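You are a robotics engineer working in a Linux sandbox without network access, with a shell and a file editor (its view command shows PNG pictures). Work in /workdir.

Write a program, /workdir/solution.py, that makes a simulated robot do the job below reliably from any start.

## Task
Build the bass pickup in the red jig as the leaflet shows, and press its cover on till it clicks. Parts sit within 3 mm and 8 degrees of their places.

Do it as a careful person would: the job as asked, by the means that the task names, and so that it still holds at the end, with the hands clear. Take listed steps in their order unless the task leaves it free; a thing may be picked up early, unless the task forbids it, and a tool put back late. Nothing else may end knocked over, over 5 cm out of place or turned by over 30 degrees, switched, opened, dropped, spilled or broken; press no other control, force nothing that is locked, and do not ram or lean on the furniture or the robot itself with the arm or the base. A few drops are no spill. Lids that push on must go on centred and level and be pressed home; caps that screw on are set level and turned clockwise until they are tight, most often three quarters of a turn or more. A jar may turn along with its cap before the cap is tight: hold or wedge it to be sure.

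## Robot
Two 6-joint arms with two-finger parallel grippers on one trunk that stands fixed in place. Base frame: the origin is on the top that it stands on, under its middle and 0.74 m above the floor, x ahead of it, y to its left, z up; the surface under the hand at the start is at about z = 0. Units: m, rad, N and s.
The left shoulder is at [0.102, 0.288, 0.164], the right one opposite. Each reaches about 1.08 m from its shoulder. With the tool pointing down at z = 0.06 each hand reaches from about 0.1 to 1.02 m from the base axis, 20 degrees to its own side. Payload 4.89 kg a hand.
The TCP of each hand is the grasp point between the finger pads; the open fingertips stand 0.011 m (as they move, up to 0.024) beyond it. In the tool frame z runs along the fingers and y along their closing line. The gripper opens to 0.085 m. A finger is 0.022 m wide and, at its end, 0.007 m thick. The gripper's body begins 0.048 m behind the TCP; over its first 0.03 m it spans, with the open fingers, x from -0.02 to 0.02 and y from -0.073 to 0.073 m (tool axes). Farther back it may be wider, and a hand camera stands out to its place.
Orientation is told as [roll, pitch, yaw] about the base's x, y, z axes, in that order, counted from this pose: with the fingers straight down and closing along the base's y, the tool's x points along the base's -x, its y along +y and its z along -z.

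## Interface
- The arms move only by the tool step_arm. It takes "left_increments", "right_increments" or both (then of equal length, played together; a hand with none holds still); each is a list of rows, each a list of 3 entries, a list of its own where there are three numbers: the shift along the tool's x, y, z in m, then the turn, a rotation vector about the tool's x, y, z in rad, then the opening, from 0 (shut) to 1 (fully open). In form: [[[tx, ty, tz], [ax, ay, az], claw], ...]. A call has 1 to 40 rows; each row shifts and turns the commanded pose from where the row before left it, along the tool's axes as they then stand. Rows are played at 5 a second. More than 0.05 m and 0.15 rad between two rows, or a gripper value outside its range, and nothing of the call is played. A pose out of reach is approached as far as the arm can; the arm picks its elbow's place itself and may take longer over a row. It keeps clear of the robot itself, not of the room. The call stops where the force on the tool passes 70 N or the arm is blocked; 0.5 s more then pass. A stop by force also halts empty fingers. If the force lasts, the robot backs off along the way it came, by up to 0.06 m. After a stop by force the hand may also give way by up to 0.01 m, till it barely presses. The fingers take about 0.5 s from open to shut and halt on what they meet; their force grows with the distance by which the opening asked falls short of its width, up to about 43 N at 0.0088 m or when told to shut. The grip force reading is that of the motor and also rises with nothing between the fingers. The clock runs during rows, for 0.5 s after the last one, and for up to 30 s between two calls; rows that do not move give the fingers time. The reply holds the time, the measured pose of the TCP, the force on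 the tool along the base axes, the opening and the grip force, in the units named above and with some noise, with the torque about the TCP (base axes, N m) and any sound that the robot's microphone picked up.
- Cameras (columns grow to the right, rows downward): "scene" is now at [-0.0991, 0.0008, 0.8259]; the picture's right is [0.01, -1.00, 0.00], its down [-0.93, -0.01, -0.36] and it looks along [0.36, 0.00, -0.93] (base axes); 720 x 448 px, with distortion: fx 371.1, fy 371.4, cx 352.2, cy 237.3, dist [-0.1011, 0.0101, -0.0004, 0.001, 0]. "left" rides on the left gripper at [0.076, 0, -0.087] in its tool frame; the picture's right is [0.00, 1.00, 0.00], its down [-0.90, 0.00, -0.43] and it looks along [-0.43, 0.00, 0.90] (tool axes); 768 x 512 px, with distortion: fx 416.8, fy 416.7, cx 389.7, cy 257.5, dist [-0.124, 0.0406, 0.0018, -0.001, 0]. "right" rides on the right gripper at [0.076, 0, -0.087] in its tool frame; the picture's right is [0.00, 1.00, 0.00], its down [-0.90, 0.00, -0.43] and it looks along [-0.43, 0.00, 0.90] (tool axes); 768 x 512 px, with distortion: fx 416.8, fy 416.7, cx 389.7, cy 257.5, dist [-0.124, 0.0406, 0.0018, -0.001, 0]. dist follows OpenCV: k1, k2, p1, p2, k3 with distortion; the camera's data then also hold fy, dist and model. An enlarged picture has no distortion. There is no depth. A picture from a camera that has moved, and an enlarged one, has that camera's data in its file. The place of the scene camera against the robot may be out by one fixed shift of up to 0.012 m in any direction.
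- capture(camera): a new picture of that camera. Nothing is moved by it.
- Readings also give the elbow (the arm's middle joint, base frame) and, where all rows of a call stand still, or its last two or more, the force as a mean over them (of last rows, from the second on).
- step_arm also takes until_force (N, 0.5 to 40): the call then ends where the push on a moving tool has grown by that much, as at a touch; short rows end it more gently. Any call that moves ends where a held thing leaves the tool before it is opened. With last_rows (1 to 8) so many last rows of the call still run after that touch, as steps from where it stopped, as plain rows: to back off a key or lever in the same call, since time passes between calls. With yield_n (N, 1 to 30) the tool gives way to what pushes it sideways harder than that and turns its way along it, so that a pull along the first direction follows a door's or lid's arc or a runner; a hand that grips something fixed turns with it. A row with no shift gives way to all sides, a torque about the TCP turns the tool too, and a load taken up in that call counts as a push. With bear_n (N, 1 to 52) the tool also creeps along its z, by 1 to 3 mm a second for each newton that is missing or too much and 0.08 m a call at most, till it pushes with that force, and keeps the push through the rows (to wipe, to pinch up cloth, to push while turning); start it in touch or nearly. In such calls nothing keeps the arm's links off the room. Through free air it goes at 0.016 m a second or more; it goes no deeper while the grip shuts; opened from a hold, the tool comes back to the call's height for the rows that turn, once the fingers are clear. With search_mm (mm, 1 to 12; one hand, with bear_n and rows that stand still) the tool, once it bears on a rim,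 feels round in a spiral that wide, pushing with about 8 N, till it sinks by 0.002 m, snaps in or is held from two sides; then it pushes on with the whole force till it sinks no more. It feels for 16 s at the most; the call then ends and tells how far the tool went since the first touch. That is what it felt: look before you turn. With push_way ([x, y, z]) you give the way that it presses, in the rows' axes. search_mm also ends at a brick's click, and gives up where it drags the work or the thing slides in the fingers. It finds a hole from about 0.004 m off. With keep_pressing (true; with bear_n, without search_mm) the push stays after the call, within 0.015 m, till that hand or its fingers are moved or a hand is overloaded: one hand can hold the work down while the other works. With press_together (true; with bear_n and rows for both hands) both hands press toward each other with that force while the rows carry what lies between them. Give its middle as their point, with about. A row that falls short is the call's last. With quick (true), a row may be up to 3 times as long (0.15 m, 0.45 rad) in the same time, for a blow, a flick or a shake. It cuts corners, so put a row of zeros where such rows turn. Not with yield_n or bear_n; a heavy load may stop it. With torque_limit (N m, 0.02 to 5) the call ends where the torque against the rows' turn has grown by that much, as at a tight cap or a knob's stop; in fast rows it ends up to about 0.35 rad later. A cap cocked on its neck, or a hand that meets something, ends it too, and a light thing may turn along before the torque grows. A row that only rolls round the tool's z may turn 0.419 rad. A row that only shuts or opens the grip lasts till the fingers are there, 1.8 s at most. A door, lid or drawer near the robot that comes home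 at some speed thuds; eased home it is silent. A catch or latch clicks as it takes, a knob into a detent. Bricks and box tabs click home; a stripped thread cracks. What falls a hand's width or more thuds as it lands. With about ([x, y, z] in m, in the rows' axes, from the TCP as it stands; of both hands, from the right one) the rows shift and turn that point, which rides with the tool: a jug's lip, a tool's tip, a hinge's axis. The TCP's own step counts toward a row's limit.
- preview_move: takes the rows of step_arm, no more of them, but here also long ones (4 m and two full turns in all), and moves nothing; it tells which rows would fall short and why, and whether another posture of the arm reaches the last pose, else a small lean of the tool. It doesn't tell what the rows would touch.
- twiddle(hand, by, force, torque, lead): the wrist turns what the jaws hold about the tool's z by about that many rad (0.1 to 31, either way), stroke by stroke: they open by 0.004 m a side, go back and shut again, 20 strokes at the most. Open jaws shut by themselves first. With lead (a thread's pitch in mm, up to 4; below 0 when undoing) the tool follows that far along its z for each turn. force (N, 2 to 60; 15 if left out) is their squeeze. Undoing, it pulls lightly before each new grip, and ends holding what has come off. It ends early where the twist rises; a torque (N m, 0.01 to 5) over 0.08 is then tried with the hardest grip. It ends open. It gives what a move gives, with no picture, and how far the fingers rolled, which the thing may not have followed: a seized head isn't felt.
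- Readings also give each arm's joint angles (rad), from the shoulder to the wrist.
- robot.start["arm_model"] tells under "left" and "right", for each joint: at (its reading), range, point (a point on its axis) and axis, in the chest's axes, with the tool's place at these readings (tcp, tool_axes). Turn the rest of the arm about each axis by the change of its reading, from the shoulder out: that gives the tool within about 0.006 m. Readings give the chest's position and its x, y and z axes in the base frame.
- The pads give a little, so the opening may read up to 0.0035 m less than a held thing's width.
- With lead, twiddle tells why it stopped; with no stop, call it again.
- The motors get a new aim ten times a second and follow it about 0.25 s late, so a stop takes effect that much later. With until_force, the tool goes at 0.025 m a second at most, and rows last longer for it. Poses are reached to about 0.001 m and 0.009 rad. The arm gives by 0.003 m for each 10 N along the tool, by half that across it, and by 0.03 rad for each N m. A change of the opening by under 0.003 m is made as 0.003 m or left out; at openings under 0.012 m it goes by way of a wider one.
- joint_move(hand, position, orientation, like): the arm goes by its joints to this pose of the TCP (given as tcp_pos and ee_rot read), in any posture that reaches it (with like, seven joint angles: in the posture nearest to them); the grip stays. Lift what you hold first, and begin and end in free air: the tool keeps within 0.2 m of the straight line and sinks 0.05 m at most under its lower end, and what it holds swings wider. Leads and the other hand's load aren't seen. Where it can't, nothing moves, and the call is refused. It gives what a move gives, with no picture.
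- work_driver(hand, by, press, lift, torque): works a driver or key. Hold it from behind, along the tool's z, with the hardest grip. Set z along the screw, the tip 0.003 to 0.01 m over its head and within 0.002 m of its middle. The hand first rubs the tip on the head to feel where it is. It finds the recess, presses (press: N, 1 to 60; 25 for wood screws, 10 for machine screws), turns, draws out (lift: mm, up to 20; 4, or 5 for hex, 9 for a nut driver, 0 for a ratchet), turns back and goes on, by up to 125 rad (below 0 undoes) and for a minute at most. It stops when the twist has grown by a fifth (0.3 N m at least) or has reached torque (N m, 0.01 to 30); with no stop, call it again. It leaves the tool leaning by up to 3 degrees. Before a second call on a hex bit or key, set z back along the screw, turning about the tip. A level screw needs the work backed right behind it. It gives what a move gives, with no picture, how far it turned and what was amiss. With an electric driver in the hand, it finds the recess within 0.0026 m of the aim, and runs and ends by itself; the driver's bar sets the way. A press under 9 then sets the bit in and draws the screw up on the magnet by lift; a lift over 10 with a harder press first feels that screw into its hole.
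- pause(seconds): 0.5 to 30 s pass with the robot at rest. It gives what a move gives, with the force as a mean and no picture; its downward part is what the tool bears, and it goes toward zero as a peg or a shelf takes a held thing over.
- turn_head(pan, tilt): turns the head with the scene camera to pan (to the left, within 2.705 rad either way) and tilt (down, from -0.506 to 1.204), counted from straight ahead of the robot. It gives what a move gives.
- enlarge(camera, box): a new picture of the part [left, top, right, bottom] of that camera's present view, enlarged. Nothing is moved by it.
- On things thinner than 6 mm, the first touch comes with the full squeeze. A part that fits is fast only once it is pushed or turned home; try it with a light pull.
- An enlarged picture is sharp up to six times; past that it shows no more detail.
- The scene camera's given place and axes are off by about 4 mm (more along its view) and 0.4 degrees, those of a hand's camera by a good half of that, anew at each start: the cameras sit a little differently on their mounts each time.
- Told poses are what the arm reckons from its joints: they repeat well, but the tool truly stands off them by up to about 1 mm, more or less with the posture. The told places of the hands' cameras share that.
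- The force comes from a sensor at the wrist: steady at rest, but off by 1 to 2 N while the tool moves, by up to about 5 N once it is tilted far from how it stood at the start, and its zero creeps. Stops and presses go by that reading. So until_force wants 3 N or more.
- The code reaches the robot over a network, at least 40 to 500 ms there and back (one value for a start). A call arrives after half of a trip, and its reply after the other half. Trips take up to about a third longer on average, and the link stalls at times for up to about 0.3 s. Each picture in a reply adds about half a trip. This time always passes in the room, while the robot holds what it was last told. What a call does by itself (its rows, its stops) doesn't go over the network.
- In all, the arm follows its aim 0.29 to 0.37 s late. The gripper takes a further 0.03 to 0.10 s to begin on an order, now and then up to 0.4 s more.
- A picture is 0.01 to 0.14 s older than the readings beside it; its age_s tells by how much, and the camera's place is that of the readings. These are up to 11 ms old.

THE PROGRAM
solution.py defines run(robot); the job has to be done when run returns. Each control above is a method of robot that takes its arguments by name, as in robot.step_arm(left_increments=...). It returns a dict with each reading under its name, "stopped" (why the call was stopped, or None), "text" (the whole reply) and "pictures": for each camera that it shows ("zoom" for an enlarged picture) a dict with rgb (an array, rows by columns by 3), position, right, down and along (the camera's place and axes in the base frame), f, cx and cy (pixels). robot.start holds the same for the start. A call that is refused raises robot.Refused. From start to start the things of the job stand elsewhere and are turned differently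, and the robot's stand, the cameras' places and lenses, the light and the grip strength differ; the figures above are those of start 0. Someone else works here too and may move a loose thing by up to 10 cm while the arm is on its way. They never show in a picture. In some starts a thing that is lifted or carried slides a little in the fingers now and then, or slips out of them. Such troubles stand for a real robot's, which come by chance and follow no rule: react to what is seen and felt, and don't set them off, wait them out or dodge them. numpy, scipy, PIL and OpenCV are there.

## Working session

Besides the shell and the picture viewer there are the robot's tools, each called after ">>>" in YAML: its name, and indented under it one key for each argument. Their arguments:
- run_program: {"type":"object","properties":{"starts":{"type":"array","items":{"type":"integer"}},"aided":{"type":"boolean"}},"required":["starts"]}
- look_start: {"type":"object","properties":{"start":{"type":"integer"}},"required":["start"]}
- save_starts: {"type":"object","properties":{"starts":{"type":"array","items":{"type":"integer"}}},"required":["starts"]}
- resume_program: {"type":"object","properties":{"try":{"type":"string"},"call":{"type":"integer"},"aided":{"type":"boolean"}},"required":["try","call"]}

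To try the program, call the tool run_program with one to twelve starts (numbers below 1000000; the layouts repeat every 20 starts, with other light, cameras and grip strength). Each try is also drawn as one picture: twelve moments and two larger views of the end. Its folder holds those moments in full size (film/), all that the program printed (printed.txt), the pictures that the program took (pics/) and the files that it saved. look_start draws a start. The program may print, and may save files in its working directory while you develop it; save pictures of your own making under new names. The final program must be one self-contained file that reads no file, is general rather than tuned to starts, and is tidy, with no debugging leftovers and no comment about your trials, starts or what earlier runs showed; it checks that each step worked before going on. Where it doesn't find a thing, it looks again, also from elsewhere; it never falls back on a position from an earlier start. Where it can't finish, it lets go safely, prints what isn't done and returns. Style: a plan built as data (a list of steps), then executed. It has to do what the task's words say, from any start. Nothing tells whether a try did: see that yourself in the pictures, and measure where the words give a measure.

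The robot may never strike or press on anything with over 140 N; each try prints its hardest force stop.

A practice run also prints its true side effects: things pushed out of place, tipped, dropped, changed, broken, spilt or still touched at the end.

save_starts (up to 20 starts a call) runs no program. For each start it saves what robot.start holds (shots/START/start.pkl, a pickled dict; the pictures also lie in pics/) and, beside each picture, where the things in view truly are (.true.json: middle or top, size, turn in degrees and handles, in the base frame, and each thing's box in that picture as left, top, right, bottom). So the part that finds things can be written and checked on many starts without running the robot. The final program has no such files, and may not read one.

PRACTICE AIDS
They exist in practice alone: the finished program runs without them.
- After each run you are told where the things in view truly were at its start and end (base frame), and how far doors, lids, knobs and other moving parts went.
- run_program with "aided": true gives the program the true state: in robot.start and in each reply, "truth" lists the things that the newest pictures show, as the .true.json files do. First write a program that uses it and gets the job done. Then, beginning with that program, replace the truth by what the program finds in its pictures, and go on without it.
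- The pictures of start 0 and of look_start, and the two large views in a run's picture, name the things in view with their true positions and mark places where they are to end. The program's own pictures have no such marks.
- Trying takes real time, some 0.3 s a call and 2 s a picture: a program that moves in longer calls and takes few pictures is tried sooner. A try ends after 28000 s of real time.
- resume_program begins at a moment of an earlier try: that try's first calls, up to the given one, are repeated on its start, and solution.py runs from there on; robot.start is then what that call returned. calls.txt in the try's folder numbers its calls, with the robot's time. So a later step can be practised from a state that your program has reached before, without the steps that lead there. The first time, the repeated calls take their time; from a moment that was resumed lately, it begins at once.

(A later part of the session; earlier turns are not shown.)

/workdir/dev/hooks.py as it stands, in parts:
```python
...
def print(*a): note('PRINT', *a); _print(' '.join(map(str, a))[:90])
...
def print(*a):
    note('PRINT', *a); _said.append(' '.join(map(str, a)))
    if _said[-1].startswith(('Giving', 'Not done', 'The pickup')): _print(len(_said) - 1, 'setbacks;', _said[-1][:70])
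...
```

>>> run_program:
  starts: [100,101,102,103,104,105,106,107,108,109,110,111]
  aided: false

```text
start 100: the program ran to its end; ended at 1275 s after 580 calls; force stops 0; side effects: none; picture: runs/031_start100/film.png
truly, at the start (base frame, m): brass baseplate middle [0.285, 0.233, 0.027], turned -87.0 degrees; maple spacer middle [0.192, 0.27, 0.02], turned -90.0 degrees; alnico bar middle [0.19, 0.2, 0.02], turned -90.0 degrees; wound coil middle [0.402, -0.11, 0.012], turned 89.0 degrees; wound coil middle [0.31, -0.085, 0.015], turned -90.0 degrees; pole piece middle [0.153, 0.01, 0.005], turned 89.0 degrees; pickup cover middle [0.362, 0.265, 0.02], turned -90.0 degrees; pickup leaflet middle [0.525, 0.14, 0.133], turned -90.0 degrees; orange t-shirt middle [0.429, 0.532, 0.037], its own corners (two of the hem, then the upper outer ends) [[0.438, 0.616, 0.002], [0.455, 0.524, 0.002], [0.328, 0.515, 0.001], [0.503, 0.59, 0.001]], the middle of its top edge [0.366, 0.437, 0.002], 17% lying open; pickup jig middle [0.28, 0.09, 0.016], turned -90.0 degrees; pickup job board middle [0.28, 0.09, 0.009], turned -90.0 degrees; yellow duster middle [0.382, -0.358, 0.022], its own corners [[0.504, -0.339, 0.021], [0.442, -0.365, 0.0], [0.274, -0.343, 0.002], [0.249, -0.364, 0.025]], 20% lying open
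truly, at the end (base frame, m): brass baseplate middle [0.281, 0.089, 0.03], turned -90.0 degrees; wound coil middle [0.293, 0.089, 0.035], turned 90.0 degrees; wound coil middle [0.27, 0.089, 0.035], turned -90.0 degrees; pole piece middle [0.269, 0.079, 0.034], turned -106.0 degrees; pole piece middle [0.293, 0.06, 0.034], turned -136.0 degrees; pole piece middle [0.293, 0.098, 0.034], turned 107.0 degrees; pole piece middle [0.27, 0.099, 0.034], turned -15.0 degrees; pole piece middle [0.293, 0.117, 0.034], turned -75.0 degrees; pole piece middle [0.27, 0.118, 0.034], turned 46.0 degrees; pole piece middle [0.293, 0.08, 0.034], turned -134.0 degrees; pole piece middle [0.27, 0.061, 0.034], turned 121.0 degrees; pickup cover middle [0.281, 0.089, 0.034], turned -89.0 degrees; orange t-shirt middle [0.429, 0.532, 0.037], its own corners (two of the hem, then the upper outer ends) [[0.438, 0.616, 0.002], [0.455, 0.524, 0.002], [0.328, 0.515, 0.001], [0.503, 0.59, 0.001]], the middle of its top edge [0.366, 0.437, 0.002], 17% lying open; yellow duster middle [0.382, -0.358, 0.022], its own corners [[0.504, -0.339, 0.021], [0.442, -0.365, 0.0], [0.274, -0.343, 0.002], [0.249, -0.364, 0.025]], 20% lying open
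looking round: the right arm stopped on its way
The pickup is built and its cover has clicked home.

start 101: the program ran to its end; ended at 945 s after 491 calls; force stops 0; side effects: none; picture: runs/031_start101/film.png
truly, at the start (base frame, m): brass baseplate middle [0.325, 0.215, 0.027], turned -90.0 degrees; maple spacer middle [0.242, 0.265, 0.02], turned -90.0 degrees; maple spacer middle [0.242, 0.22, 0.02], turned -90.0 degrees; alnico bar middle [0.24, 0.15, 0.02], turned -90.0 degrees; wound coil middle [0.415, -0.135, 0.015], turned -90.0 degrees; wound coil middle [0.36, -0.135, 0.015], turned -90.0 degrees; pole piece middle [0.226, -0.116, 0.02], turned 126.0 degrees; pole piece middle [0.127, -0.09, 0.011], turned -104.0 degrees; pole piece middle [0.129, -0.212, 0.011], turned -69.0 degrees; pole piece middle [0.23, -0.212, 0.02], turned -74.0 degrees; pole piece middle [0.17, -0.106, 0.011], turned -175.0 degrees; pole piece middle [0.224, -0.036, 0.02], turned 24.0 degrees; pole piece middle [0.199, -0.282, 0.011], turned -81.0 degrees; pole piece middle [0.088, -0.159, 0.011], turned 131.0 degrees; pickup cover middle [0.412, 0.215, 0.02], turned -90.0 degrees; pickup leaflet middle [0.568, 0.071, 0.133], turned -90.0 degrees
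truly, at the end (base frame, m): brass baseplate middle [0.331, 0.039, 0.03], turned -90.0 degrees; wound coil middle [0.343, 0.039, 0.035], turned -90.0 degrees; wound coil middle [0.319, 0.039, 0.035], turned -90.0 degrees; pole piece middle [0.343, 0.048, 0.034], turned 137.0 degrees; pole piece middle [0.343, 0.011, 0.034], turned -105.0 degrees; pole piece middle [0.343, 0.029, 0.034], turned -76.0 degrees; pole piece middle [0.319, 0.049, 0.034], turned -29.0 degrees; pole piece middle [0.319, 0.029, 0.034], turned -166.0 degrees; pole piece middle [0.318, 0.01, 0.034], turned 13.0 degrees; pole piece middle [0.319, 0.068, 0.034], turned -32.0 degrees; pole piece middle [0.343, 0.067, 0.034], turned 134.0 degrees; pickup cover middle [0.331, 0.039, 0.034], turned -90.0 degrees; orange t-shirt middle [0.479, 0.482, 0.037], its own corners (two of the hem, then the upper outer ends) [[0.488, 0.566, 0.002], [0.505, 0.474, 0.002], [0.378, 0.465, 0.001], [0.553, 0.54, 0.001]], the middle of its top edge [0.416, 0.387, 0.002], 17% lying open; yellow duster middle [0.432, -0.408, 0.022], its own corners [[0.554, -0.389, 0.021], [0.492, -0.415, 0.0], [0.324, -0.393, 0.002], [0.299, -0.414, 0.025]], 20% lying open
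The pickup is built and its cover has clicked home.

start 102: the program ran to its end; ended at 758 s after 491 calls; force stops 0; side effects: none; picture: runs/031_start102/film.png
truly, at the start (base frame, m): brass baseplate middle [0.325, 0.215, 0.027], turned -90.0 degrees; maple spacer middle [0.242, 0.265, 0.02], turned -90.0 degrees; maple spacer middle [0.242, 0.22, 0.02], turned -90.0 degrees; alnico bar middle [0.24, 0.15, 0.02], turned -90.0 degrees; wound coil middle [0.435, -0.093, 0.015], turned 71.0 degrees; wound coil middle [0.372, -0.173, 0.015], turned 74.0 degrees; pole piece middle [0.188, -0.012, 0.011], turned 65.0 degrees; pole piece middle [0.163, -0.077, 0.011], turned -29.0 degrees; pole piece middle [0.134, -0.217, 0.011], turned 103.0 degrees; pole piece middle [0.282, -0.214, 0.02], turned 61.0 degrees; pole piece middle [0.168, -0.111, 0.011], turned 85.0 degrees; pole piece middle [0.228, -0.019, 0.02], turned 124.0 degrees; pole piece middle [0.171, -0.243, 0.011], turned -103.0 degrees; pole piece middle [0.277, -0.291, 0.011], turned 93.0 degrees; pickup cover middle [0.412, 0.215, 0.02], turned -90.0 degrees; pickup leaflet middle [0.575, 0.09, 0.133], turned -90.0 degrees
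truly, at the end (base frame, m): brass baseplate middle [0.331, 0.039, 0.03], turned -90.0 degrees; wound coil middle [0.343, 0.038, 0.035], turned 90.0 degrees; wound coil middle [0.319, 0.039, 0.035], turned 90.0 degrees; pole piece middle [0.343, 0.048, 0.034], turned 71.0 degrees; pole piece middle [0.318, 0.01, 0.034], turned -27.0 degrees; pole piece middle [0.319, 0.068, 0.034], turned 105.0 degrees; pole piece middle [0.343, 0.029, 0.034], turned 107.0 degrees; pole piece middle [0.319, 0.029, 0.034], turned 78.0 degrees; pole piece middle [0.343, 0.01, 0.034], turned 128.0 degrees; pole piece middle [0.319, 0.048, 0.034], turned -60.0 degrees; pole piece middle [0.344, 0.067, 0.034], turned 142.0 degrees; pickup cover middle [0.331, 0.039, 0.034], turned -90.0 degrees; orange t-shirt middle [0.479, 0.482, 0.037], its own corners (two of the hem, then the upper outer ends) [[0.488, 0.566, 0.002], [0.505, 0.474, 0.002], [0.378, 0.465, 0.001], [0.553, 0.54, 0.001]], the middle of its top edge [0.416, 0.387, 0.002], 17% lying open; yellow duster middle [0.432, -0.408, 0.022], its own corners [[0.554, -0.389, 0.021], [0.492, -0.415, 0.0], [0.324, -0.393, 0.002], [0.299, -0.414, 0.025]], 20% lying open
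The pickup is built and its cover has clicked home.

start 103: the program ran to its end; ended at 932 s after 547 calls; force stops 0; side effects: none; picture: runs/031_start103/film.png
truly, at the start (base frame, m): brass baseplate middle [0.275, 0.115, 0.027], turned -90.0 degrees; maple spacer middle [0.192, 0.165, 0.02], turned -90.0 degrees; maple spacer middle [0.192, 0.12, 0.02], turned -90.0 degrees; alnico bar middle [0.19, 0.05, 0.02], turned -90.0 degrees; wound coil middle [0.365, -0.235, 0.015], turned -90.0 degrees; wound coil middle [0.31, -0.235, 0.015], turned -90.0 degrees; pole piece middle [0.17, -0.098, 0.02], turned 75.0 degrees; pole piece middle [0.124, -0.115, 0.011], turned 93.0 degrees; pole piece middle [0.117, -0.247, 0.011], turned -109.0 degrees; pole piece middle [0.137, -0.241, 0.005], turned 104.0 degrees; pickup cover middle [0.362, 0.115, 0.02], turned -90.0 degrees; yellow duster middle [0.382, -0.508, 0.022], its own corners [[0.504, -0.489, 0.021], [0.442, -0.514, 0.0], [0.274, -0.492, 0.002], [0.249, -0.514, 0.025]], 20% lying open; pickup leaflet middle [0.528, -0.006, 0.133], turned -92.0 degrees; pickup jig middle [0.28, -0.06, 0.016], turned -90.0 degrees; pickup job board middle [0.28, -0.06, 0.009], turned -90.0 degrees
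truly, at the end (base frame, m): brass baseplate middle [0.281, -0.061, 0.03], turned -90.0 degrees; wound coil middle [0.292, -0.061, 0.035], turned -90.0 degrees; wound coil middle [0.269, -0.061, 0.035], turned -90.0 degrees; pole piece middle [0.268, -0.051, 0.034], turned 75.0 degrees; pole piece middle [0.269, -0.089, 0.034], turned 99.0 degrees; pole piece middle [0.293, -0.089, 0.034], turned -105.0 degrees; pole piece middle [0.292, -0.052, 0.034], turned -149.0 degrees; pole piece middle [0.269, -0.07, 0.034], turned -14.0 degrees; pole piece middle [0.269, -0.033, 0.034], turned -46.0 degrees; pole piece middle [0.292, -0.032, 0.034], turned 3.0 degrees; pole piece middle [0.293, -0.071, 0.034], turned -120.0 degrees; pickup cover middle [0.281, -0.061, 0.034], turned -90.0 degrees; yellow duster middle [0.382, -0.508, 0.022], its own corners [[0.504, -0.489, 0.021], [0.442, -0.514, 0.0], [0.274, -0.492, 0.002], [0.249, -0.514, 0.025]], 20% lying open; orange t-shirt middle [0.429, 0.383, 0.037], its own corners (two of the hem, then the upper outer ends) [[0.438, 0.466, 0.002], [0.455, 0.375, 0.002], [0.327, 0.365, 0.001], [0.503, 0.44, 0.001]], the middle of its top edge [0.365, 0.287, 0.002], 17% lying open
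The pickup is built and its cover has clicked home.

start 104: the program ran to its end; ended at 1238 s after 618 calls; force stops 0; side effects: none; picture: runs/031_start104/film.png
truly, at the start (base frame, m): brass baseplate middle [0.325, 0.215, 0.027], turned -90.0 degrees; maple spacer middle [0.242, 0.265, 0.02], turned -90.0 degrees; maple spacer middle [0.242, 0.22, 0.02], turned -90.0 degrees; alnico bar middle [0.24, 0.15, 0.02], turned -90.0 degrees; wound coil middle [0.458, -0.18, 0.011], turned -103.0 degrees; wound coil middle [0.36, -0.135, 0.015], turned -90.0 degrees; pole piece middle [0.271, -0.232, 0.005], turned 180.0 degrees; pickup cover middle [0.412, 0.215, 0.02], turned -90.0 degrees; pickup leaflet middle [0.593, 0.171, 0.133], turned -91.0 degrees; yellow duster middle [0.432, -0.408, 0.022], its own corners [[0.554, -0.389, 0.021], [0.492, -0.415, 0.0], [0.324, -0.393, 0.002], [0.299, -0.414, 0.025]], 20% lying open; orange t-shirt middle [0.479, 0.482, 0.037], its own corners (two of the hem, then the upper outer ends) [[0.488, 0.566, 0.002], [0.505, 0.474, 0.002], [0.378, 0.465, 0.001], [0.553, 0.54, 0.001]], the middle of its top edge [0.416, 0.387, 0.002], 17% lying open; pickup jig middle [0.33, 0.04, 0.016], turned -90.0 degrees
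truly, at the end (base frame, m): brass baseplate middle [0.331, 0.039, 0.03], turned -90.0 degrees; wound coil middle [0.342, 0.039, 0.035], turned -90.0 degrees; wound coil middle [0.319, 0.039, 0.035], turned -90.0 degrees; pole piece middle [0.342, 0.029, 0.034], turned -41.0 degrees; pole piece middle [0.319, 0.067, 0.034], turned 59.0 degrees; pole piece middle [0.32, 0.049, 0.034], turned 81.0 degrees; pole piece middle [0.319, 0.03, 0.034], turned -150.0 degrees; pole piece middle [0.343, 0.011, 0.034], turned -135.0 degrees; pole piece middle [0.343, 0.048, 0.034], turned 51.0 degrees; pole piece middle [0.319, 0.011, 0.034], turned 31.0 degrees; pole piece middle [0.342, 0.067, 0.034], turned -150.0 degrees; pickup cover middle [0.331, 0.039, 0.034], turned -90.0 degrees; orange t-shirt middle [0.479, 0.482, 0.037], its own corners (two of the hem, then the upper outer ends) [[0.488, 0.566, 0.002], [0.505, 0.474, 0.002], [0.378, 0.465, 0.001], [0.553, 0.54, 0.001]], the middle of its top edge [0.416, 0.387, 0.002], 17% lying open; yellow duster middle [0.432, -0.408, 0.022], its own corners [[0.554, -0.389, 0.021], [0.492, -0.415, 0.0], [0.324, -0.393, 0.002], [0.299, -0.414, 0.025]], 20% lying open
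pole piece 1 into the front coil: the pole piece slipped out
The pickup is built and its cover has clicked home.

start 105: the program ran to its end; ended at 833 s after 490 calls; force stops 0; side effects: none; picture: runs/031_start105/film.png
truly, at the start (base frame, m): brass baseplate middle [0.325, 0.215, 0.027], turned -90.0 degrees; maple spacer middle [0.242, 0.265, 0.02], turned -90.0 degrees; maple spacer middle [0.242, 0.22, 0.02], turned -90.0 degrees; alnico bar middle [0.24, 0.15, 0.02], turned -90.0 degrees; wound coil middle [0.339, -0.123, 0.015], turned 84.0 degrees; wound coil middle [0.501, -0.18, 0.006], turned 137.0 degrees; pickup cover middle [0.412, 0.215, 0.02], turned -90.0 degrees; pickup leaflet middle [0.562, 0.09, 0.133], turned -90.0 degrees; yellow duster middle [0.432, -0.408, 0.022], its own corners [[0.554, -0.389, 0.021], [0.492, -0.414, 0.0], [0.324, -0.392, 0.002], [0.299, -0.414, 0.025]], 20% lying open; pickup jig middle [0.33, 0.04, 0.016], turned -90.0 degrees; pickup job board middle [0.33, 0.04, 0.009], turned -90.0 degrees; orange t-shirt middle [0.479, 0.483, 0.037], its own corners (two of the hem, then the upper outer ends) [[0.488, 0.566, 0.002], [0.505, 0.475, 0.002], [0.377, 0.465, 0.001], [0.553, 0.54, 0.001]], the middle of its top edge [0.415, 0.387, 0.002], 17% lying open
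truly, at the end (base frame, m): brass baseplate middle [0.331, 0.039, 0.03], turned -90.0 degrees; wound coil middle [0.319, 0.039, 0.035], turned 90.0 degrees; wound coil middle [0.343, 0.039, 0.035], turned 90.0 degrees; pole piece middle [0.319, 0.049, 0.034], turned -15.0 degrees; pole piece middle [0.342, 0.048, 0.034], turned -140.0 degrees; pole piece middle [0.343, 0.011, 0.034], turned -90.0 degrees; pole piece middle [0.319, 0.011, 0.034], turned 60.0 degrees; pole piece middle [0.319, 0.068, 0.034], turned 92.0 degrees; pole piece middle [0.319, 0.03, 0.034], turned 58.0 degrees; pole piece middle [0.343, 0.068, 0.034], turned 179.0 degrees; pole piece middle [0.342, 0.03, 0.034], turned -105.0 degrees; pickup cover middle [0.331, 0.039, 0.034], turned -90.0 degrees; orange t-shirt middle [0.479, 0.483, 0.037], its own corners (two of the hem, then the upper outer ends) [[0.488, 0.566, 0.002], [0.505, 0.475, 0.002], [0.377, 0.465, 0.001], [0.553, 0.54, 0.001]], the middle of its top edge [0.415, 0.387, 0.002], 17% lying open; yellow duster middle [0.432, -0.408, 0.022], its own corners [[0.554, -0.389, 0.021], [0.492, -0.414, 0.0], [0.324, -0.392, 0.002], [0.299, -0.414, 0.025]], 20% lying open
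The pickup is built and its cover has clicked home.

start 106: the program ran to its end; ended at 831 s after 493 calls; force stops 0; side effects: none; picture: runs/031_start106/film.png
truly, at the start (base frame, m): brass baseplate middle [0.327, 0.192, 0.027], turned -113.0 degrees; maple spacer middle [0.242, 0.265, 0.02], turned -90.0 degrees; maple spacer middle [0.242, 0.22, 0.02], turned -90.0 degrees; alnico bar middle [0.24, 0.15, 0.02], turned -90.0 degrees; wound coil middle [0.415, -0.135, 0.015], turned -90.0 degrees; wound coil middle [0.348, -0.178, 0.015], turned -69.0 degrees; pickup cover middle [0.412, 0.215, 0.02], turned -90.0 degrees; pickup leaflet middle [0.583, 0.121, 0.133], turned -92.0 degrees; yellow duster middle [0.432, -0.408, 0.022], its own corners [[0.554, -0.389, 0.021], [0.492, -0.415, 0.0], [0.324, -0.393, 0.002], [0.299, -0.414, 0.025]], 20% lying open; orange t-shirt middle [0.479, 0.482, 0.037], its own corners (two of the hem, then the upper outer ends) [[0.488, 0.566, 0.002], [0.505, 0.474, 0.002], [0.378, 0.465, 0.001], [0.553, 0.54, 0.001]], the middle of its top edge [0.416, 0.387, 0.002], 17% lying open; pickup jig middle [0.33, 0.04, 0.016], turned -90.0 degrees; pickup job board middle [0.33, 0.04, 0.009], turned -90.0 degrees
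truly, at the end (base frame, m): brass baseplate middle [0.331, 0.039, 0.03], turned -90.0 degrees; wound coil middle [0.343, 0.039, 0.035], turned -90.0 degrees; wound coil middle [0.319, 0.039, 0.035], turned -90.0 degrees; pole piece middle [0.343, 0.068, 0.034], turned 165.0 degrees; pole piece middle [0.343, 0.049, 0.034], turned -137.0 degrees; pole piece middle [0.319, 0.03, 0.034], turned 153.0 degrees; pole piece middle [0.319, 0.011, 0.034], turned 134.0 degrees; pole piece middle [0.319, 0.049, 0.034], turned 163.0 degrees; pole piece middle [0.343, 0.03, 0.034], turned -74.0 degrees; pole piece middle [0.343, 0.011, 0.034], turned 178.0 degrees; pole piece middle [0.319, 0.068, 0.034], turned 89.0 degrees; pickup cover middle [0.331, 0.039, 0.034], turned -90.0 degrees; orange t-shirt middle [0.479, 0.482, 0.037], its own corners (two of the hem, then the upper outer ends) [[0.488, 0.566, 0.002], [0.505, 0.474, 0.002], [0.378, 0.465, 0.001], [0.553, 0.54, 0.001]], the middle of its top edge [0.416, 0.387, 0.002], 17% lying open; yellow duster middle [0.432, -0.408, 0.022], its own corners [[0.554, -0.389, 0.021], [0.492, -0.415, 0.0], [0.324, -0.393, 0.002], [0.299, -0.414, 0.025]], 20% lying open
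The pickup is built and its cover has clicked home.

start 107: the program ran to its end; ended at 1159 s after 667 calls; force stops 0; side effects: none; picture: runs/031_start107/film.png
truly, at the start (base frame, m): brass baseplate middle [0.225, 0.265, 0.027], turned -90.0 degrees; alnico bar middle [0.14, 0.2, 0.02], turned -90.0 degrees; wound coil middle [0.353, -0.118, 0.014], turned 1.0 degrees; wound coil middle [0.258, -0.129, 0.015], turned 89.0 degrees; pole piece middle [0.077, -0.073, 0.011], turned 30.0 degrees; pole piece middle [0.183, -0.196, 0.011], turned 157.0 degrees; pole piece middle [0.116, -0.181, 0.005], turned 180.0 degrees; pole piece middle [0.147, 0.056, 0.02], turned -68.0 degrees; pole piece middle [0.152, -0.182, 0.005], turned -180.0 degrees; pole piece middle [0.128, -0.198, 0.011], turned 74.0 degrees; pickup cover middle [0.312, 0.249, 0.02], turned -114.0 degrees; pickup leaflet middle [0.479, 0.176, 0.133], turned -92.0 degrees; orange t-shirt middle [0.379, 0.532, 0.037], its own corners (two of the hem, then the upper outer ends) [[0.388, 0.616, 0.002], [0.405, 0.524, 0.002], [0.278, 0.515, 0.001], [0.453, 0.59, 0.001]], the middle of its top edge [0.316, 0.437, 0.002], 17% lying open; yellow duster middle [0.332, -0.358, 0.022], its own corners [[0.454, -0.339, 0.021], [0.392, -0.365, 0.0], [0.224, -0.343, 0.002], [0.199, -0.364, 0.025]], 20% lying open
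truly, at the end (base frame, m): brass baseplate middle [0.231, 0.089, 0.03], turned -90.0 degrees; wound coil middle [0.243, 0.089, 0.035], turned 90.0 degrees; wound coil middle [0.219, 0.089, 0.035], turned 90.0 degrees; pole piece middle [0.243, 0.06, 0.034], turned -26.0 degrees; pole piece middle [0.243, 0.08, 0.034], turned 31.0 degrees; pole piece middle [0.219, 0.08, 0.034], turned -157.0 degrees; pole piece middle [0.244, 0.118, 0.034], turned 91.0 degrees; pole piece middle [0.243, 0.099, 0.034], turned 17.0 degrees; pole piece middle [0.219, 0.118, 0.034], turned -74.0 degrees; pole piece middle [0.22, 0.099, 0.034], turned -60.0 degrees; pole piece middle [0.22, 0.061, 0.034], turned 75.0 degrees; pickup cover middle [0.231, 0.089, 0.034], turned -90.0 degrees; yellow duster middle [0.332, -0.358, 0.022], its own corners [[0.454, -0.339, 0.021], [0.392, -0.365, 0.0], [0.224, -0.343, 0.002], [0.199, -0.364, 0.025]], 20% lying open; pickup leaflet middle [0.479, 0.176, 0.133], turned -92.0 degrees
right spacer onto its pins: the fingers met something on their way to the spacer
The pickup is built and its cover has clicked home.

start 108: the program ran to its end; ended at 883 s after 521 calls; force stops 0; side effects: none; picture: runs/031_start108/film.png
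truly, at the start (base frame, m): brass baseplate middle [0.325, 0.165, 0.027], turned -90.0 degrees; maple spacer middle [0.242, 0.215, 0.02], turned -90.0 degrees; maple spacer middle [0.242, 0.17, 0.02], turned -90.0 degrees; alnico bar middle [0.24, 0.1, 0.02], turned -90.0 degrees; wound coil middle [0.463, -0.218, 0.012], turned -25.0 degrees; wound coil middle [0.34, -0.222, 0.015], turned 102.0 degrees; pole piece middle [0.273, -0.13, 0.02], turned 83.0 degrees; pole piece middle [0.16, -0.152, 0.011], turned 95.0 degrees; pole piece middle [0.149, -0.2, 0.011], turned 126.0 degrees; pole piece middle [0.217, -0.267, 0.02], turned 110.0 degrees; pole piece middle [0.169, -0.114, 0.011], turned -11.0 degrees; pole piece middle [0.152, -0.05, 0.011], turned 127.0 degrees; pole piece middle [0.276, -0.28, 0.011], turned -75.0 degrees; pickup cover middle [0.425, 0.093, 0.02], turned -85.0 degrees; pickup leaflet middle [0.575, 0.04, 0.133], turned -90.0 degrees; yellow duster middle [0.432, -0.458, 0.022], its own corners [[0.554, -0.439, 0.021], [0.492, -0.465, 0.0], [0.324, -0.443, 0.002], [0.299, -0.464, 0.025]], 20% lying open
truly, at the end (base frame, m): brass baseplate middle [0.33, -0.01, 0.03], turned -90.0 degrees; wound coil middle [0.342, -0.011, 0.035], turned -90.0 degrees; wound coil middle [0.318, -0.01, 0.035], turned 90.0 degrees; pole piece middle [0.342, 0.017, 0.034], turned 76.0 degrees; pole piece middle [0.318, -0.019, 0.034], turned 100.0 degrees; pole piece middle [0.342, -0.002, 0.034], turned 136.0 degrees; pole piece middle [0.318, 0.0, 0.034], turned 151.0 degrees; pole piece middle [0.318, -0.039, 0.034], turned -15.0 degrees; pole piece middle [0.341, -0.04, 0.034], turned 136.0 degrees; pole piece middle [0.319, 0.019, 0.034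], turned -130.0 degrees; pole piece middle [0.342, -0.02, 0.034], turned -31.0 degrees; pickup cover middle [0.33, -0.01, 0.034], turned -90.0 degrees; yellow duster middle [0.432, -0.458, 0.022], its own corners [[0.554, -0.439, 0.021], [0.492, -0.465, 0.0], [0.324, -0.443, 0.002], [0.299, -0.464, 0.025]], 20% lying open; orange t-shirt middle [0.479, 0.432, 0.037], its own corners (two of the hem, then the upper outer ends) [[0.488, 0.516, 0.002], [0.505, 0.424, 0.002], [0.378, 0.415, 0.001], [0.553, 0.49, 0.001]], the middle of its top edge [0.416, 0.337, 0.002], 17% lying open
The pickup is built and its cover has clicked home.

start 109: the program ran to its end; ended at 925 s after 513 calls; force stops 0; side effects: none; picture: runs/031_start109/film.png
truly, at the start (base frame, m): brass baseplate middle [0.325, 0.215, 0.027], turned -90.0 degrees; maple spacer middle [0.242, 0.265, 0.02], turned -90.0 degrees; maple spacer middle [0.242, 0.22, 0.02], turned -90.0 degrees; alnico bar middle [0.24, 0.15, 0.02], turned -90.0 degrees; wound coil middle [0.418, -0.029, 0.015], turned 84.0 degrees; wound coil middle [0.354, -0.171, 0.015], turned 92.0 degrees; pole piece middle [0.433, -0.257, 0.011], turned -15.0 degrees; pickup cover middle [0.412, 0.215, 0.02], turned -90.0 degrees; pickup leaflet middle [0.583, 0.071, 0.133], turned -96.0 degrees; orange t-shirt middle [0.479, 0.482, 0.037], its own corners (two of the hem, then the upper outer ends) [[0.488, 0.566, 0.002], [0.505, 0.474, 0.002], [0.378, 0.465, 0.001], [0.553, 0.54, 0.001]], the middle of its top edge [0.416, 0.387, 0.002], 17% lying open; yellow duster middle [0.432, -0.408, 0.022], its own corners [[0.554, -0.389, 0.021], [0.492, -0.415, 0.0], [0.324, -0.393, 0.002], [0.299,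 -0.414, 0.025]], 20% lying open; pickup jig middle [0.33, 0.04, 0.016], turned -90.0 degrees; pickup job board middle [0.33, 0.04, 0.009], turned -90.0 degrees
truly, at the end (base frame, m): brass baseplate middle [0.331, 0.039, 0.03], turned -90.0 degrees; wound coil middle [0.319, 0.039, 0.035], turned 90.0 degrees; wound coil middle [0.343, 0.039, 0.035], turned 90.0 degrees; pole piece middle [0.32, 0.068, 0.034], turned -165.0 degrees; pole piece middle [0.319, 0.011, 0.034], turned -17.0 degrees; pole piece middle [0.343, 0.048, 0.034], turned 131.0 degrees; pole piece middle [0.319, 0.049, 0.034], turned 28.0 degrees; pole piece middle [0.319, 0.03, 0.034], turned -48.0 degrees; pole piece middle [0.343, 0.011, 0.034], turned 164.0 degrees; pole piece middle [0.343, 0.03, 0.034], turned 109.0 degrees; pole piece middle [0.343, 0.068, 0.034], turned 30.0 degrees; pickup cover middle [0.331, 0.039, 0.034], turned -90.0 degrees; orange t-shirt middle [0.479, 0.482, 0.037], its own corners (two of the hem, then the upper outer ends) [[0.488, 0.566, 0.002], [0.505, 0.474, 0.002], [0.378, 0.465, 0.001], [0.553, 0.54, 0.001]], the middle of its top edge [0.416, 0.387, 0.002], 17% lying open; yellow duster middle [0.432, -0.408, 0.022], its own corners [[0.554, -0.389, 0.021], [0.492, -0.415, 0.0], [0.324, -0.393, 0.002], [0.299, -0.414, 0.025]], 20% lying open
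The pickup is built and its cover has clicked home.

start 110: the program ran to its end; ended at 843 s after 516 calls; force stops 0; side effects: none; picture: runs/031_start110/film.png
truly, at the start (base frame, m): brass baseplate middle [0.322, 0.16, 0.024], turned 175.0 degrees; maple spacer middle [0.242, 0.265, 0.02], turned -90.0 degrees; maple spacer middle [0.242, 0.22, 0.02], turned -90.0 degrees; alnico bar middle [0.24, 0.15, 0.02], turned -90.0 degrees; wound coil middle [0.415, -0.135, 0.015], turned -90.0 degrees; wound coil middle [0.332, -0.134, 0.015], turned -86.0 degrees; pole piece middle [0.177, 0.001, 0.011], turned -161.0 degrees; pole piece middle [0.206, -0.013, 0.011], turned 177.0 degrees; pole piece middle [0.114, -0.086, 0.011], turned -155.0 degrees; pole piece middle [0.169, -0.075, 0.011], turned -43.0 degrees; pole piece middle [0.117, -0.201, 0.011], turned 122.0 degrees; pickup cover middle [0.412, 0.215, 0.02], turned -90.0 degrees; pickup leaflet middle [0.58, 0.141, 0.133], turned -93.0 degrees; yellow duster middle [0.432, -0.408, 0.022], its own corners [[0.554, -0.389, 0.021], [0.492, -0.415, 0.0], [0.324, -0.393, 0.002], [0.299, -0.414, 0.025]], 20% lying open; orange t-shirt middle [0.479, 0.482, 0.037], its own corners (two of the hem, then the upper outer ends) [[0.488, 0.566, 0.002], [0.505, 0.474, 0.002], [0.378, 0.465, 0.001], [0.553, 0.54, 0.001]], the middle of its top edge [0.416, 0.387, 0.002], 17% lying open; pickup jig middle [0.33, 0.04, 0.016], turned -90.0 degrees
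truly, at the end (base frame, m): brass baseplate middle [0.331, 0.039, 0.03], turned 90.0 degrees; wound coil middle [0.319, 0.039, 0.035], turned -90.0 degrees; wound coil middle [0.342, 0.04, 0.035], turned -90.0 degrees; pole piece middle [0.342, 0.05, 0.034], turned -165.0 degrees; pole piece middle [0.342, 0.03, 0.034], turned 173.0 degrees; pole piece middle [0.343, 0.069, 0.034], turned -63.0 degrees; pole piece middle [0.319, 0.029, 0.034], turned -75.0 degrees; pole piece middle [0.319, 0.011, 0.034], turned -163.0 degrees; pole piece middle [0.319, 0.049, 0.034], turned -45.0 degrees; pole piece middle [0.319, 0.067, 0.034], turned 51.0 degrees; pole piece middle [0.343, 0.011, 0.034], turned 127.0 degrees; pickup cover middle [0.331, 0.039, 0.034], turned -90.0 degrees; orange t-shirt middle [0.479, 0.482, 0.037], its own corners (two of the hem, then the upper outer ends) [[0.488, 0.566, 0.002], [0.505, 0.474, 0.002], [0.378, 0.465, 0.001], [0.553, 0.54, 0.001]], the middle of its top edge [0.416, 0.387, 0.002], 17% lying open; yellow duster middle [0.432, -0.408, 0.022], its own corners [[0.554, -0.389, 0.021], [0.492, -0.415, 0.0], [0.324, -0.393, 0.002], [0.299, -0.414, 0.025]], 20% lying open
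The pickup is built and its cover has clicked home.

start 111: the program ran to its end; ended at 850 s after 490 calls; force stops 0; side effects: none; picture: runs/031_start111/film.png
truly, at the start (base frame, m): brass baseplate middle [0.275, 0.215, 0.027], turned -90.0 degrees; maple spacer middle [0.192, 0.22, 0.02], turned -90.0 degrees; alnico bar middle [0.19, 0.15, 0.02], turned -90.0 degrees; wound coil middle [0.362, -0.088, 0.015], turned -7.0 degrees; pickup cover middle [0.365, 0.233, 0.02], turned -66.0 degrees; pickup leaflet middle [0.535, 0.126, 0.133], turned -93.0 degrees; yellow duster middle [0.382, -0.408, 0.022], its own corners [[0.504, -0.389, 0.021], [0.442, -0.415, 0.0], [0.274, -0.393, 0.002], [0.249, -0.414, 0.025]], 20% lying open; orange t-shirt middle [0.429, 0.482, 0.037], its own corners (two of the hem, then the upper outer ends) [[0.438, 0.566, 0.002], [0.455, 0.474, 0.002], [0.328, 0.465, 0.001], [0.503, 0.54, 0.001]], the middle of its top edge [0.366, 0.387, 0.002], 17% lying open; pickup jig middle [0.28, 0.04, 0.016], turned -90.0 degrees
truly, at the end (base frame, m): brass baseplate middle [0.28, 0.039, 0.03], turned -90.0 degrees; wound coil middle [0.292, 0.039, 0.035], turned 90.0 degrees; wound coil middle [0.269, 0.04, 0.035], turned -90.0 degrees; pole piece middle [0.292, 0.049, 0.034], turned -105.0 degrees; pole piece middle [0.292, 0.068, 0.034], turned -14.0 degrees; pole piece middle [0.292, 0.03, 0.034], turned -151.0 degrees; pole piece middle [0.269, 0.05, 0.034], turned 107.0 degrees; pole piece middle [0.268, 0.069, 0.034], turned 16.0 degrees; pole piece middle [0.293, 0.01, 0.034], turned 45.0 degrees; pole piece middle [0.268, 0.03, 0.034], turned 105.0 degrees; pole piece middle [0.269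, 0.011, 0.034], turned -2.0 degrees; pickup cover middle [0.28, 0.039, 0.034], turned -90.0 degrees; orange t-shirt middle [0.429, 0.482, 0.037], its own corners (two of the hem, then the upper outer ends) [[0.438, 0.566, 0.002], [0.455, 0.474, 0.002], [0.328, 0.465, 0.001], [0.503, 0.54, 0.001]], the middle of its top edge [0.366, 0.387, 0.002], 17% lying open; yellow duster middle [0.382, -0.408, 0.022], its own corners [[0.504, -0.389, 0.021], [0.442, -0.415, 0.0], [0.274, -0.393, 0.002], [0.249, -0.414, 0.025]], 20% lying open
The pickup is built and its cover has clicked home.
```

```bash
cd /workdir && ls runs/031_start100 && head -40 runs/031_start100/calls.txt | cut -c1-260; grep -n -i "stop\|block\|thud\|fall" runs/031_start1*/calls.txt | cut -c1-240 | head -20
```

```text
calls.txt
film
film.png
pics
printed.txt
solution.py
1 3.2 s step_arm
2 6.7 s step_arm
3 7.3 s preview_move
4 11.0 s step_arm
5 11.4 s preview_move
6 18.2 s step_arm
7 18.7 s preview_move
8 25.3 s step_arm
9 25.8 s enlarge
10 26.7 s preview_move
11 31.4 s step_arm
12 31.8 s enlarge
13 32.5 s preview_move
14 38.6 s step_arm
15 39.1 s preview_move
16 43.8 s step_arm
17 44.3 s enlarge
18 46.7 s preview_move
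19 51.5 s step_arm
20 51.9 s preview_move
21 60.1 s step_arm
22 60.5 s enlarge
23 61.2 s preview_move
24 64.5 s step_arm
25 64.9 s enlarge
26 65.7 s preview_move
27 70.4 s step_arm
28 70.8 s enlarge
29 71.5 s preview_move
30 76.2 s step_arm
31 76.7 s enlarge
32 77.5 s preview_move
33 86.6 s step_arm
34 88.4 s step_arm
35 88.8 s enlarge
36 91.6 s step_arm
37 92.1 s preview_move
38 96.8 s step_arm
39 98.8 s step_arm
40 100.6 s step_arm
```

View /workdir/runs/031_start100/film.png

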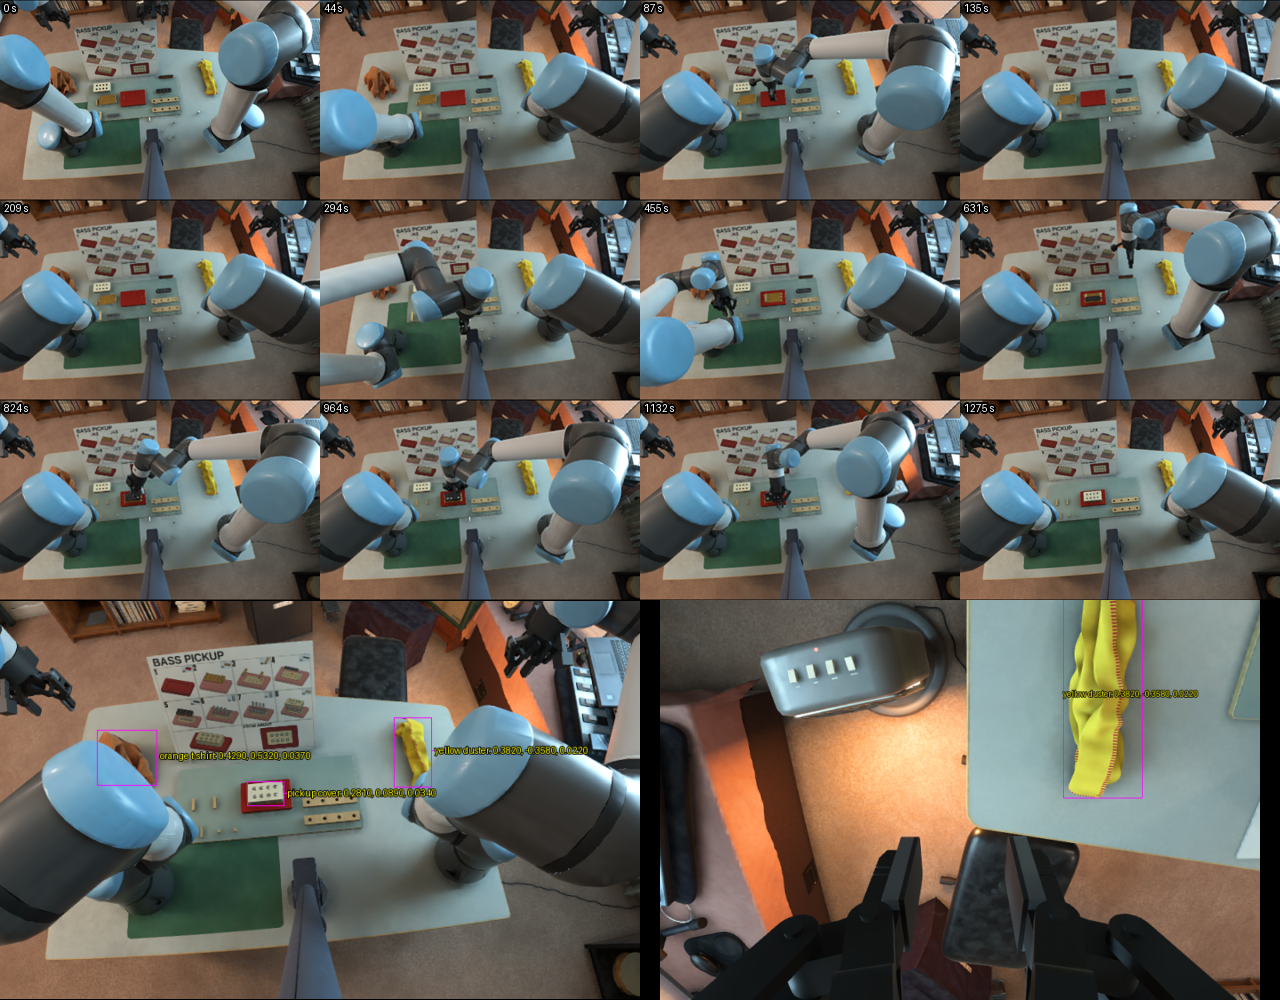

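```bash
cd /workdir && sed -n 38,80p runs/031_start100/calls.txt | tr '\n' ';'; echo; ls runs/031_start100/pics | head -30; cat runs/031_start100/printed.txt; cat dev/hooks.py | head -90
```

```text
38 96.8 s step_arm;39 98.8 s step_arm;40 100.6 s step_arm;41 102.9 s step_arm;42 103.3 s preview_move;43 111.6 s step_arm;44 113.1 s step_arm;45 114.6 s step_arm;46 115.2 s preview_move;47 121.8 s step_arm;48 122.3 s enlarge;49 123.2 s preview_move;50 127.9 s step_arm;51 128.3 s enlarge;52 129.1 s preview_move;53 135.2 s step_arm;54 135.8 s preview_move;55 140.6 s step_arm;56 141.1 s enlarge;57 143.6 s preview_move;58 148.3 s step_arm;59 148.8 s preview_move;60 156.9 s step_arm;61 157.4 s enlarge;62 158.2 s preview_move;63 161.5 s step_arm;64 162.1 s enlarge;65 162.8 s preview_move;66 167.5 s step_arm;67 168.0 s enlarge;68 168.7 s preview_move;69 173.5 s step_arm;70 174.0 s enlarge;71 174.8 s preview_move;72 183.9 s step_arm;73 185.6 s step_arm;74 186.0 s enlarge;75 188.6 s step_arm;76 189.1 s preview_move;77 193.8 s step_arm;78 196.0 s step_arm;79 197.8 s step_arm;80 200.0 s step_arm;
000_left.json
000_left.png
000_right.json
000_right.png
000_scene.json
000_scene.png
012_zoom.json
012_zoom.png
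016_zoom.json
016_zoom.png
023_zoom.json
023_zoom.png
030_zoom.json
030_zoom.png
033_zoom.json
033_zoom.png
037_zoom.json
037_zoom.png
042_zoom.json
042_zoom.png
047_zoom.json
047_zoom.png
064_zoom.json
064_zoom.png
067_zoom.json
067_zoom.png
074_zoom.json
074_zoom.png
081_zoom.json
081_zoom.png
looking round: the right arm stopped on its way
The pickup is built and its cover has clicked home.
# ---- development hooks
import pickle, time as _time, traceback as _tb
LOG = dict(views=[], fits=[], notes=[], calls=[])
def six(p): return np.round(np.r_[p[:3, 3], np.degrees(Rotation.from_matrix(p[:3, :3]).as_euler('ZYX'))], 2).tolist()
class _Counting:
    def __init__(s, robot): s.r = robot; s.n = 0; s.start = robot.start; s.Refused = robot.Refused; s.t = 0; LOG['robot'] = s
    def __getattr__(s, name):
        def call(**kw):
            s.n += 1; out = getattr(s.r, name)(**kw); s.t = out.get('time_s', s.t)
            if name == 'preview_move' and 'fall short' in out['text']: note('  PREVIEW', out['text'].replace('\n', ' / ')[:330], 'rows', len(next(iter(kw.values()))))
            if name == 'step_arm':
                side = 'left' if 'left_increments' in kw else 'right'
                extra = [l for l in out['text'].split('\n') if not l.startswith(('left', 'right', 'time_s', 'chest', 'head'))]
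                LOG['calls'].append((s.n, {k: v for k, v in kw.items() if 'incr' not in k}, {k: v for k, v in out.items() if k != 'pictures'}))
                if len(kw) > 1 or extra or out['stopped']:
                    note('  call', {k: v for k, v in kw.items() if 'incr' not in k}, 'z', out[side + '_tcp_pos'][2], 'F', out[side + '_wrist_force'], 'M', out[side + '_moment'], 'gap', out[side + '_finger_gap'], extra)
            return out
        return call
def note(*a):
    r = LOG.get('robot'); LOG['notes'].append(f"{r.n:4d} {r.t:6.1f} " + ' '.join(str(x) for x in a))
_print = print
def print(*a): note('PRINT', *a); _print(' '.join(map(str, a))[:90])
_photo = Arm.photograph
def _photograph(self, points):
    v = _photo(self, points); v.index = len(LOG['views'])
    LOG['views'].append(dict(n=self.robot.n, arm=self.name, offset=self.offset.copy(), err=self.lens_error.copy(), tool=self.pose.copy(), gap=self.gap, told=v.told, tag=LOG.get('tag')))
    return v
Arm.photograph = _photograph
_fit = fit
def fit(shape, guess, views, spread, hiders=(), axes=np.eye(3)):
    m = _fit(shape, guess, views, spread, hiders, axes)
    LOG['fits'].append(dict(shape=shape.name, guess=guess, views=[v.index for v in views], spread=spread, hiders=[(h.pose, h.half) for h in hiders], axes=axes, pose=m.pose, score=m.score, tag=LOG.get('tag')))
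    if LOG.get('tag') in ('refit_load', 'follow_jig', 'line_up', 'is_in_seat', 'check_jig'):
        d = np.r_[(m.pose[:3, 3] - guess[:3, 3]) @ axes, np.degrees(Rotation.from_matrix(m.pose[:3, :3] @ guess[:3, :3].T).as_rotvec() @ axes)]
        note('  fit', len(LOG['fits']) - 1, 'v', views[0].index, LOG['tag'], shape.name, '%.2f' % m.score, d.round(2).tolist())
    return m
def _wrap(cls, name, say=None):
    f = getattr(cls, name, None)
    if f is None: return
    def g(*a, **k):
        old = LOG.get('tag'); LOG['tag'] = name
        try:
            out = f(*a, **k)
        except Setback as e:
            note(name, 'SETBACK', e); raise
        finally: LOG['tag'] = old
        if say: note(name, say(out, *a, **k))
        return out
    setattr(cls, name, g)
def _parts(b): return ' | '.join(f"{p.shape.name[:4]} {np.round(p.pose[:3, 3]).astype(int).tolist()} t{np.degrees(tilt_of(p.pose)):.0f} {p.score:.2f}" for p in b.loose())
def _g(g, part): return None if g is None else f"{g.arm.name} w{g.width} open{g.opening} tilt{np.degrees(tilt_of(part.pose @ g.hold)):.0f} hold{six(g.hold)[:3]}"
for _n in ('refit_load', 'follow_jig', 'check_jig', 'line_up', 'find_jig', 'find_leaflet', 'insert', 'confirm', 'fetch', 'recover'): _wrap(Scout, _n); _wrap(Builder, _n)
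_wrap(Scout, 'is_in_seat', lambda o, *a: o)
_wrap(Scout, 'calibrate', lambda o, s, a: f"{a.name} {(twist_of(a.lens_error) * [1, 1, 1, 1e3, 1e3, 1e3]).round(2)} {a.offset.round(2)} jig {six(s.bench.jig)}")
_wrap(Builder, 'prepare', lambda o, s, *a: _parts(s.bench))
_wrap(Scout, 'search', lambda o, s, c, *a, **k: f"{c.round()} {a} {k or ''} v{len(LOG['views']) - 1}")
_wrap(Scout, 'inspect', lambda o, s, p, *a: f"{p.shape.name} {six(p.pose)} {p.score:.2f} {p in s.bench.parts}")
_wrap(Builder, 'approach', lambda o, s, p, g: f"{o} v{len(LOG['views']) - 1} {p.shape.name} {six(p.pose)} {p.score:.2f} {_g(g, p)}")
_wrap(Builder, 'take', lambda o, s, p, g: f"gap {g.arm.gap:.1f}")
_wrap(Builder, 'set_down', lambda o, s, arm, goal: six(goal))
_wrap(Builder, 'height_felt', lambda o, s, *a: round(o, 2))
def _save_state(b, name):
    idx = {id(p): i for i, p in enumerate(b.bench.parts)}
    st = dict(n=LOG['robot'].n, tried=b.bench.tried, jig=b.bench.jig, board=b.bench.board, leaflet=b.bench.leaflet, parts=[(p.shape.name, p.pose, p.score, p.seated) for p in b.bench.parts],
              fitted=[(s.title, idx[id(p)]) for s, p in b.fitted.items()], working=b.pilot.working and b.pilot.working.name,
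              arms=[(a.offset, a.lens_error, a.aim, a.width, {k: a.optics[k] for k in ('f', 'cx', 'cy', 'dist') if k in a.optics}) for a in b.pilot.arms])
    LOG.setdefault('states', {})[name] = pickle.dumps(st)
_carry_out = Builder.carry_out
def _co(s, step):
    _save_state(s, step.title); note('==== STEP', step.title); return _carry_out(s, step)
Builder.carry_out = _co
def save_log():
    LOG.pop('robot', None); pickle.dump(LOG, open('log.pkl', 'wb')); open('notes.txt', 'w').write('\n'.join(LOG['notes']) + '\n')
_run = run
def run(robot):
    robot = _Counting(robot)
    try: _run(robot)
    except Exception: _print(_tb.format_exc()[-300:]); note(_tb.format_exc())
    finally: save_log()
import warnings; warnings.simplefilter('ignore')
_said = []
def print(*a):
    note('PRINT', *a); _said.append(' '.join(map(str, a)))
    if _said[-1].startswith(('Giving', 'Not done', 'The pickup')): _print(len(_said) - 1, 'setbacks;', _said[-1][:70])
_askew = Scout.askew_parts
def _ask(s, shape, views, centre, span):
    t = _time.process_time(); out = list(_askew(s, shape, views, centre, span))
    note('study', shape.name, centre.round(), span, [v.index for v in views], '%.0fs' % (_time.process_time() - t), [(six(p.pose), round(float(p.score), 2)) for p in out]); return out
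Scout.askew_parts = _ask
_wrap(Builder, 'push_out', lambda o, s, p: six(p.pose))
```

```bash
cd /workdir && cp solution.py dev/solution_final.py && cmp solution.py runs/031_start100/solution.py && cat > solution.py <<'EOF'
def run(robot):
    print({k: v for k, v in robot.start.items() if k in ("stopped", "time_s") or k.startswith("right_")})
    print(robot.start["text"][:200])
    reply = robot.pause(seconds=1)
    print({k: reply[k] for k in ("right_tcp_pos", "right_ee_rot", "right_wrist_force")})
EOF
awk '{print $1,$2,$4}' runs/031_start107/calls.txt | sed -n 95,175p | tr '\n' ';'
```

```text
95 187.8 preview_move;96 190.9 step_arm;97 191.0 enlarge;98 192.1 preview_move;99 195.0 step_arm;100 195.1 enlarge;101 196.8 preview_move;102 199.9 step_arm;103 200.0 enlarge;104 201.5 preview_move;105 207.3 step_arm;106 209.0 step_arm;107 209.1 preview_move;108 214.1 step_arm;109 214.2 enlarge;110 216.0 step_arm;111 217.5 step_arm;112 218.7 step_arm;113 220.2 step_arm;114 222.2 step_arm;115 222.3 preview_move;116 225.6 step_arm;117 225.7 enlarge;118 225.9 enlarge;119 228.2 step_arm;120 230.2 step_arm;121 234.6 step_arm;122 236.9 step_arm;123 238.7 step_arm;124 240.2 step_arm;125 242.2 step_arm;126 245.3 step_arm;127 247.1 step_arm;128 248.8 step_arm;129 248.9 enlarge;130 249.2 enlarge;131 252.0 step_arm;132 252.5 preview_move;133 257.8 step_arm;134 258.0 enlarge;135 259.6 step_arm;136 261.2 step_arm;137 262.3 step_arm;138 263.9 step_arm;139 265.6 step_arm;140 265.7 preview_move;141 268.9 step_arm;142 268.9 enlarge;143 269.3 enlarge;144 270.8 step_arm;145 272.8 step_arm;146 277.2 step_arm;147 278.9 step_arm;148 280.2 step_arm;149 282.2 step_arm;150 283.7 step_arm;151 283.9 preview_move;152 288.7 step_arm;153 291.8 step_arm;154 293.7 step_arm;155 295.3 step_arm;156 295.4 enlarge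;157 295.6 enlarge;158 298.9 step_arm;159 299.2 preview_move;160 299.3 preview_move;161 299.4 preview_move;162 302.4 step_arm;163 302.5 preview_move;164 305.6 step_arm;165 305.8 enlarge;166 307.1 step_arm;167 308.1 step_arm;168 308.2 preview_move;169 312.2 step_arm;170 312.3 enlarge;171 312.6 preview_move;172 316.7 step_arm;173 316.8 enlarge;174 318.2 preview_move;175 321.2 step_arm;
```

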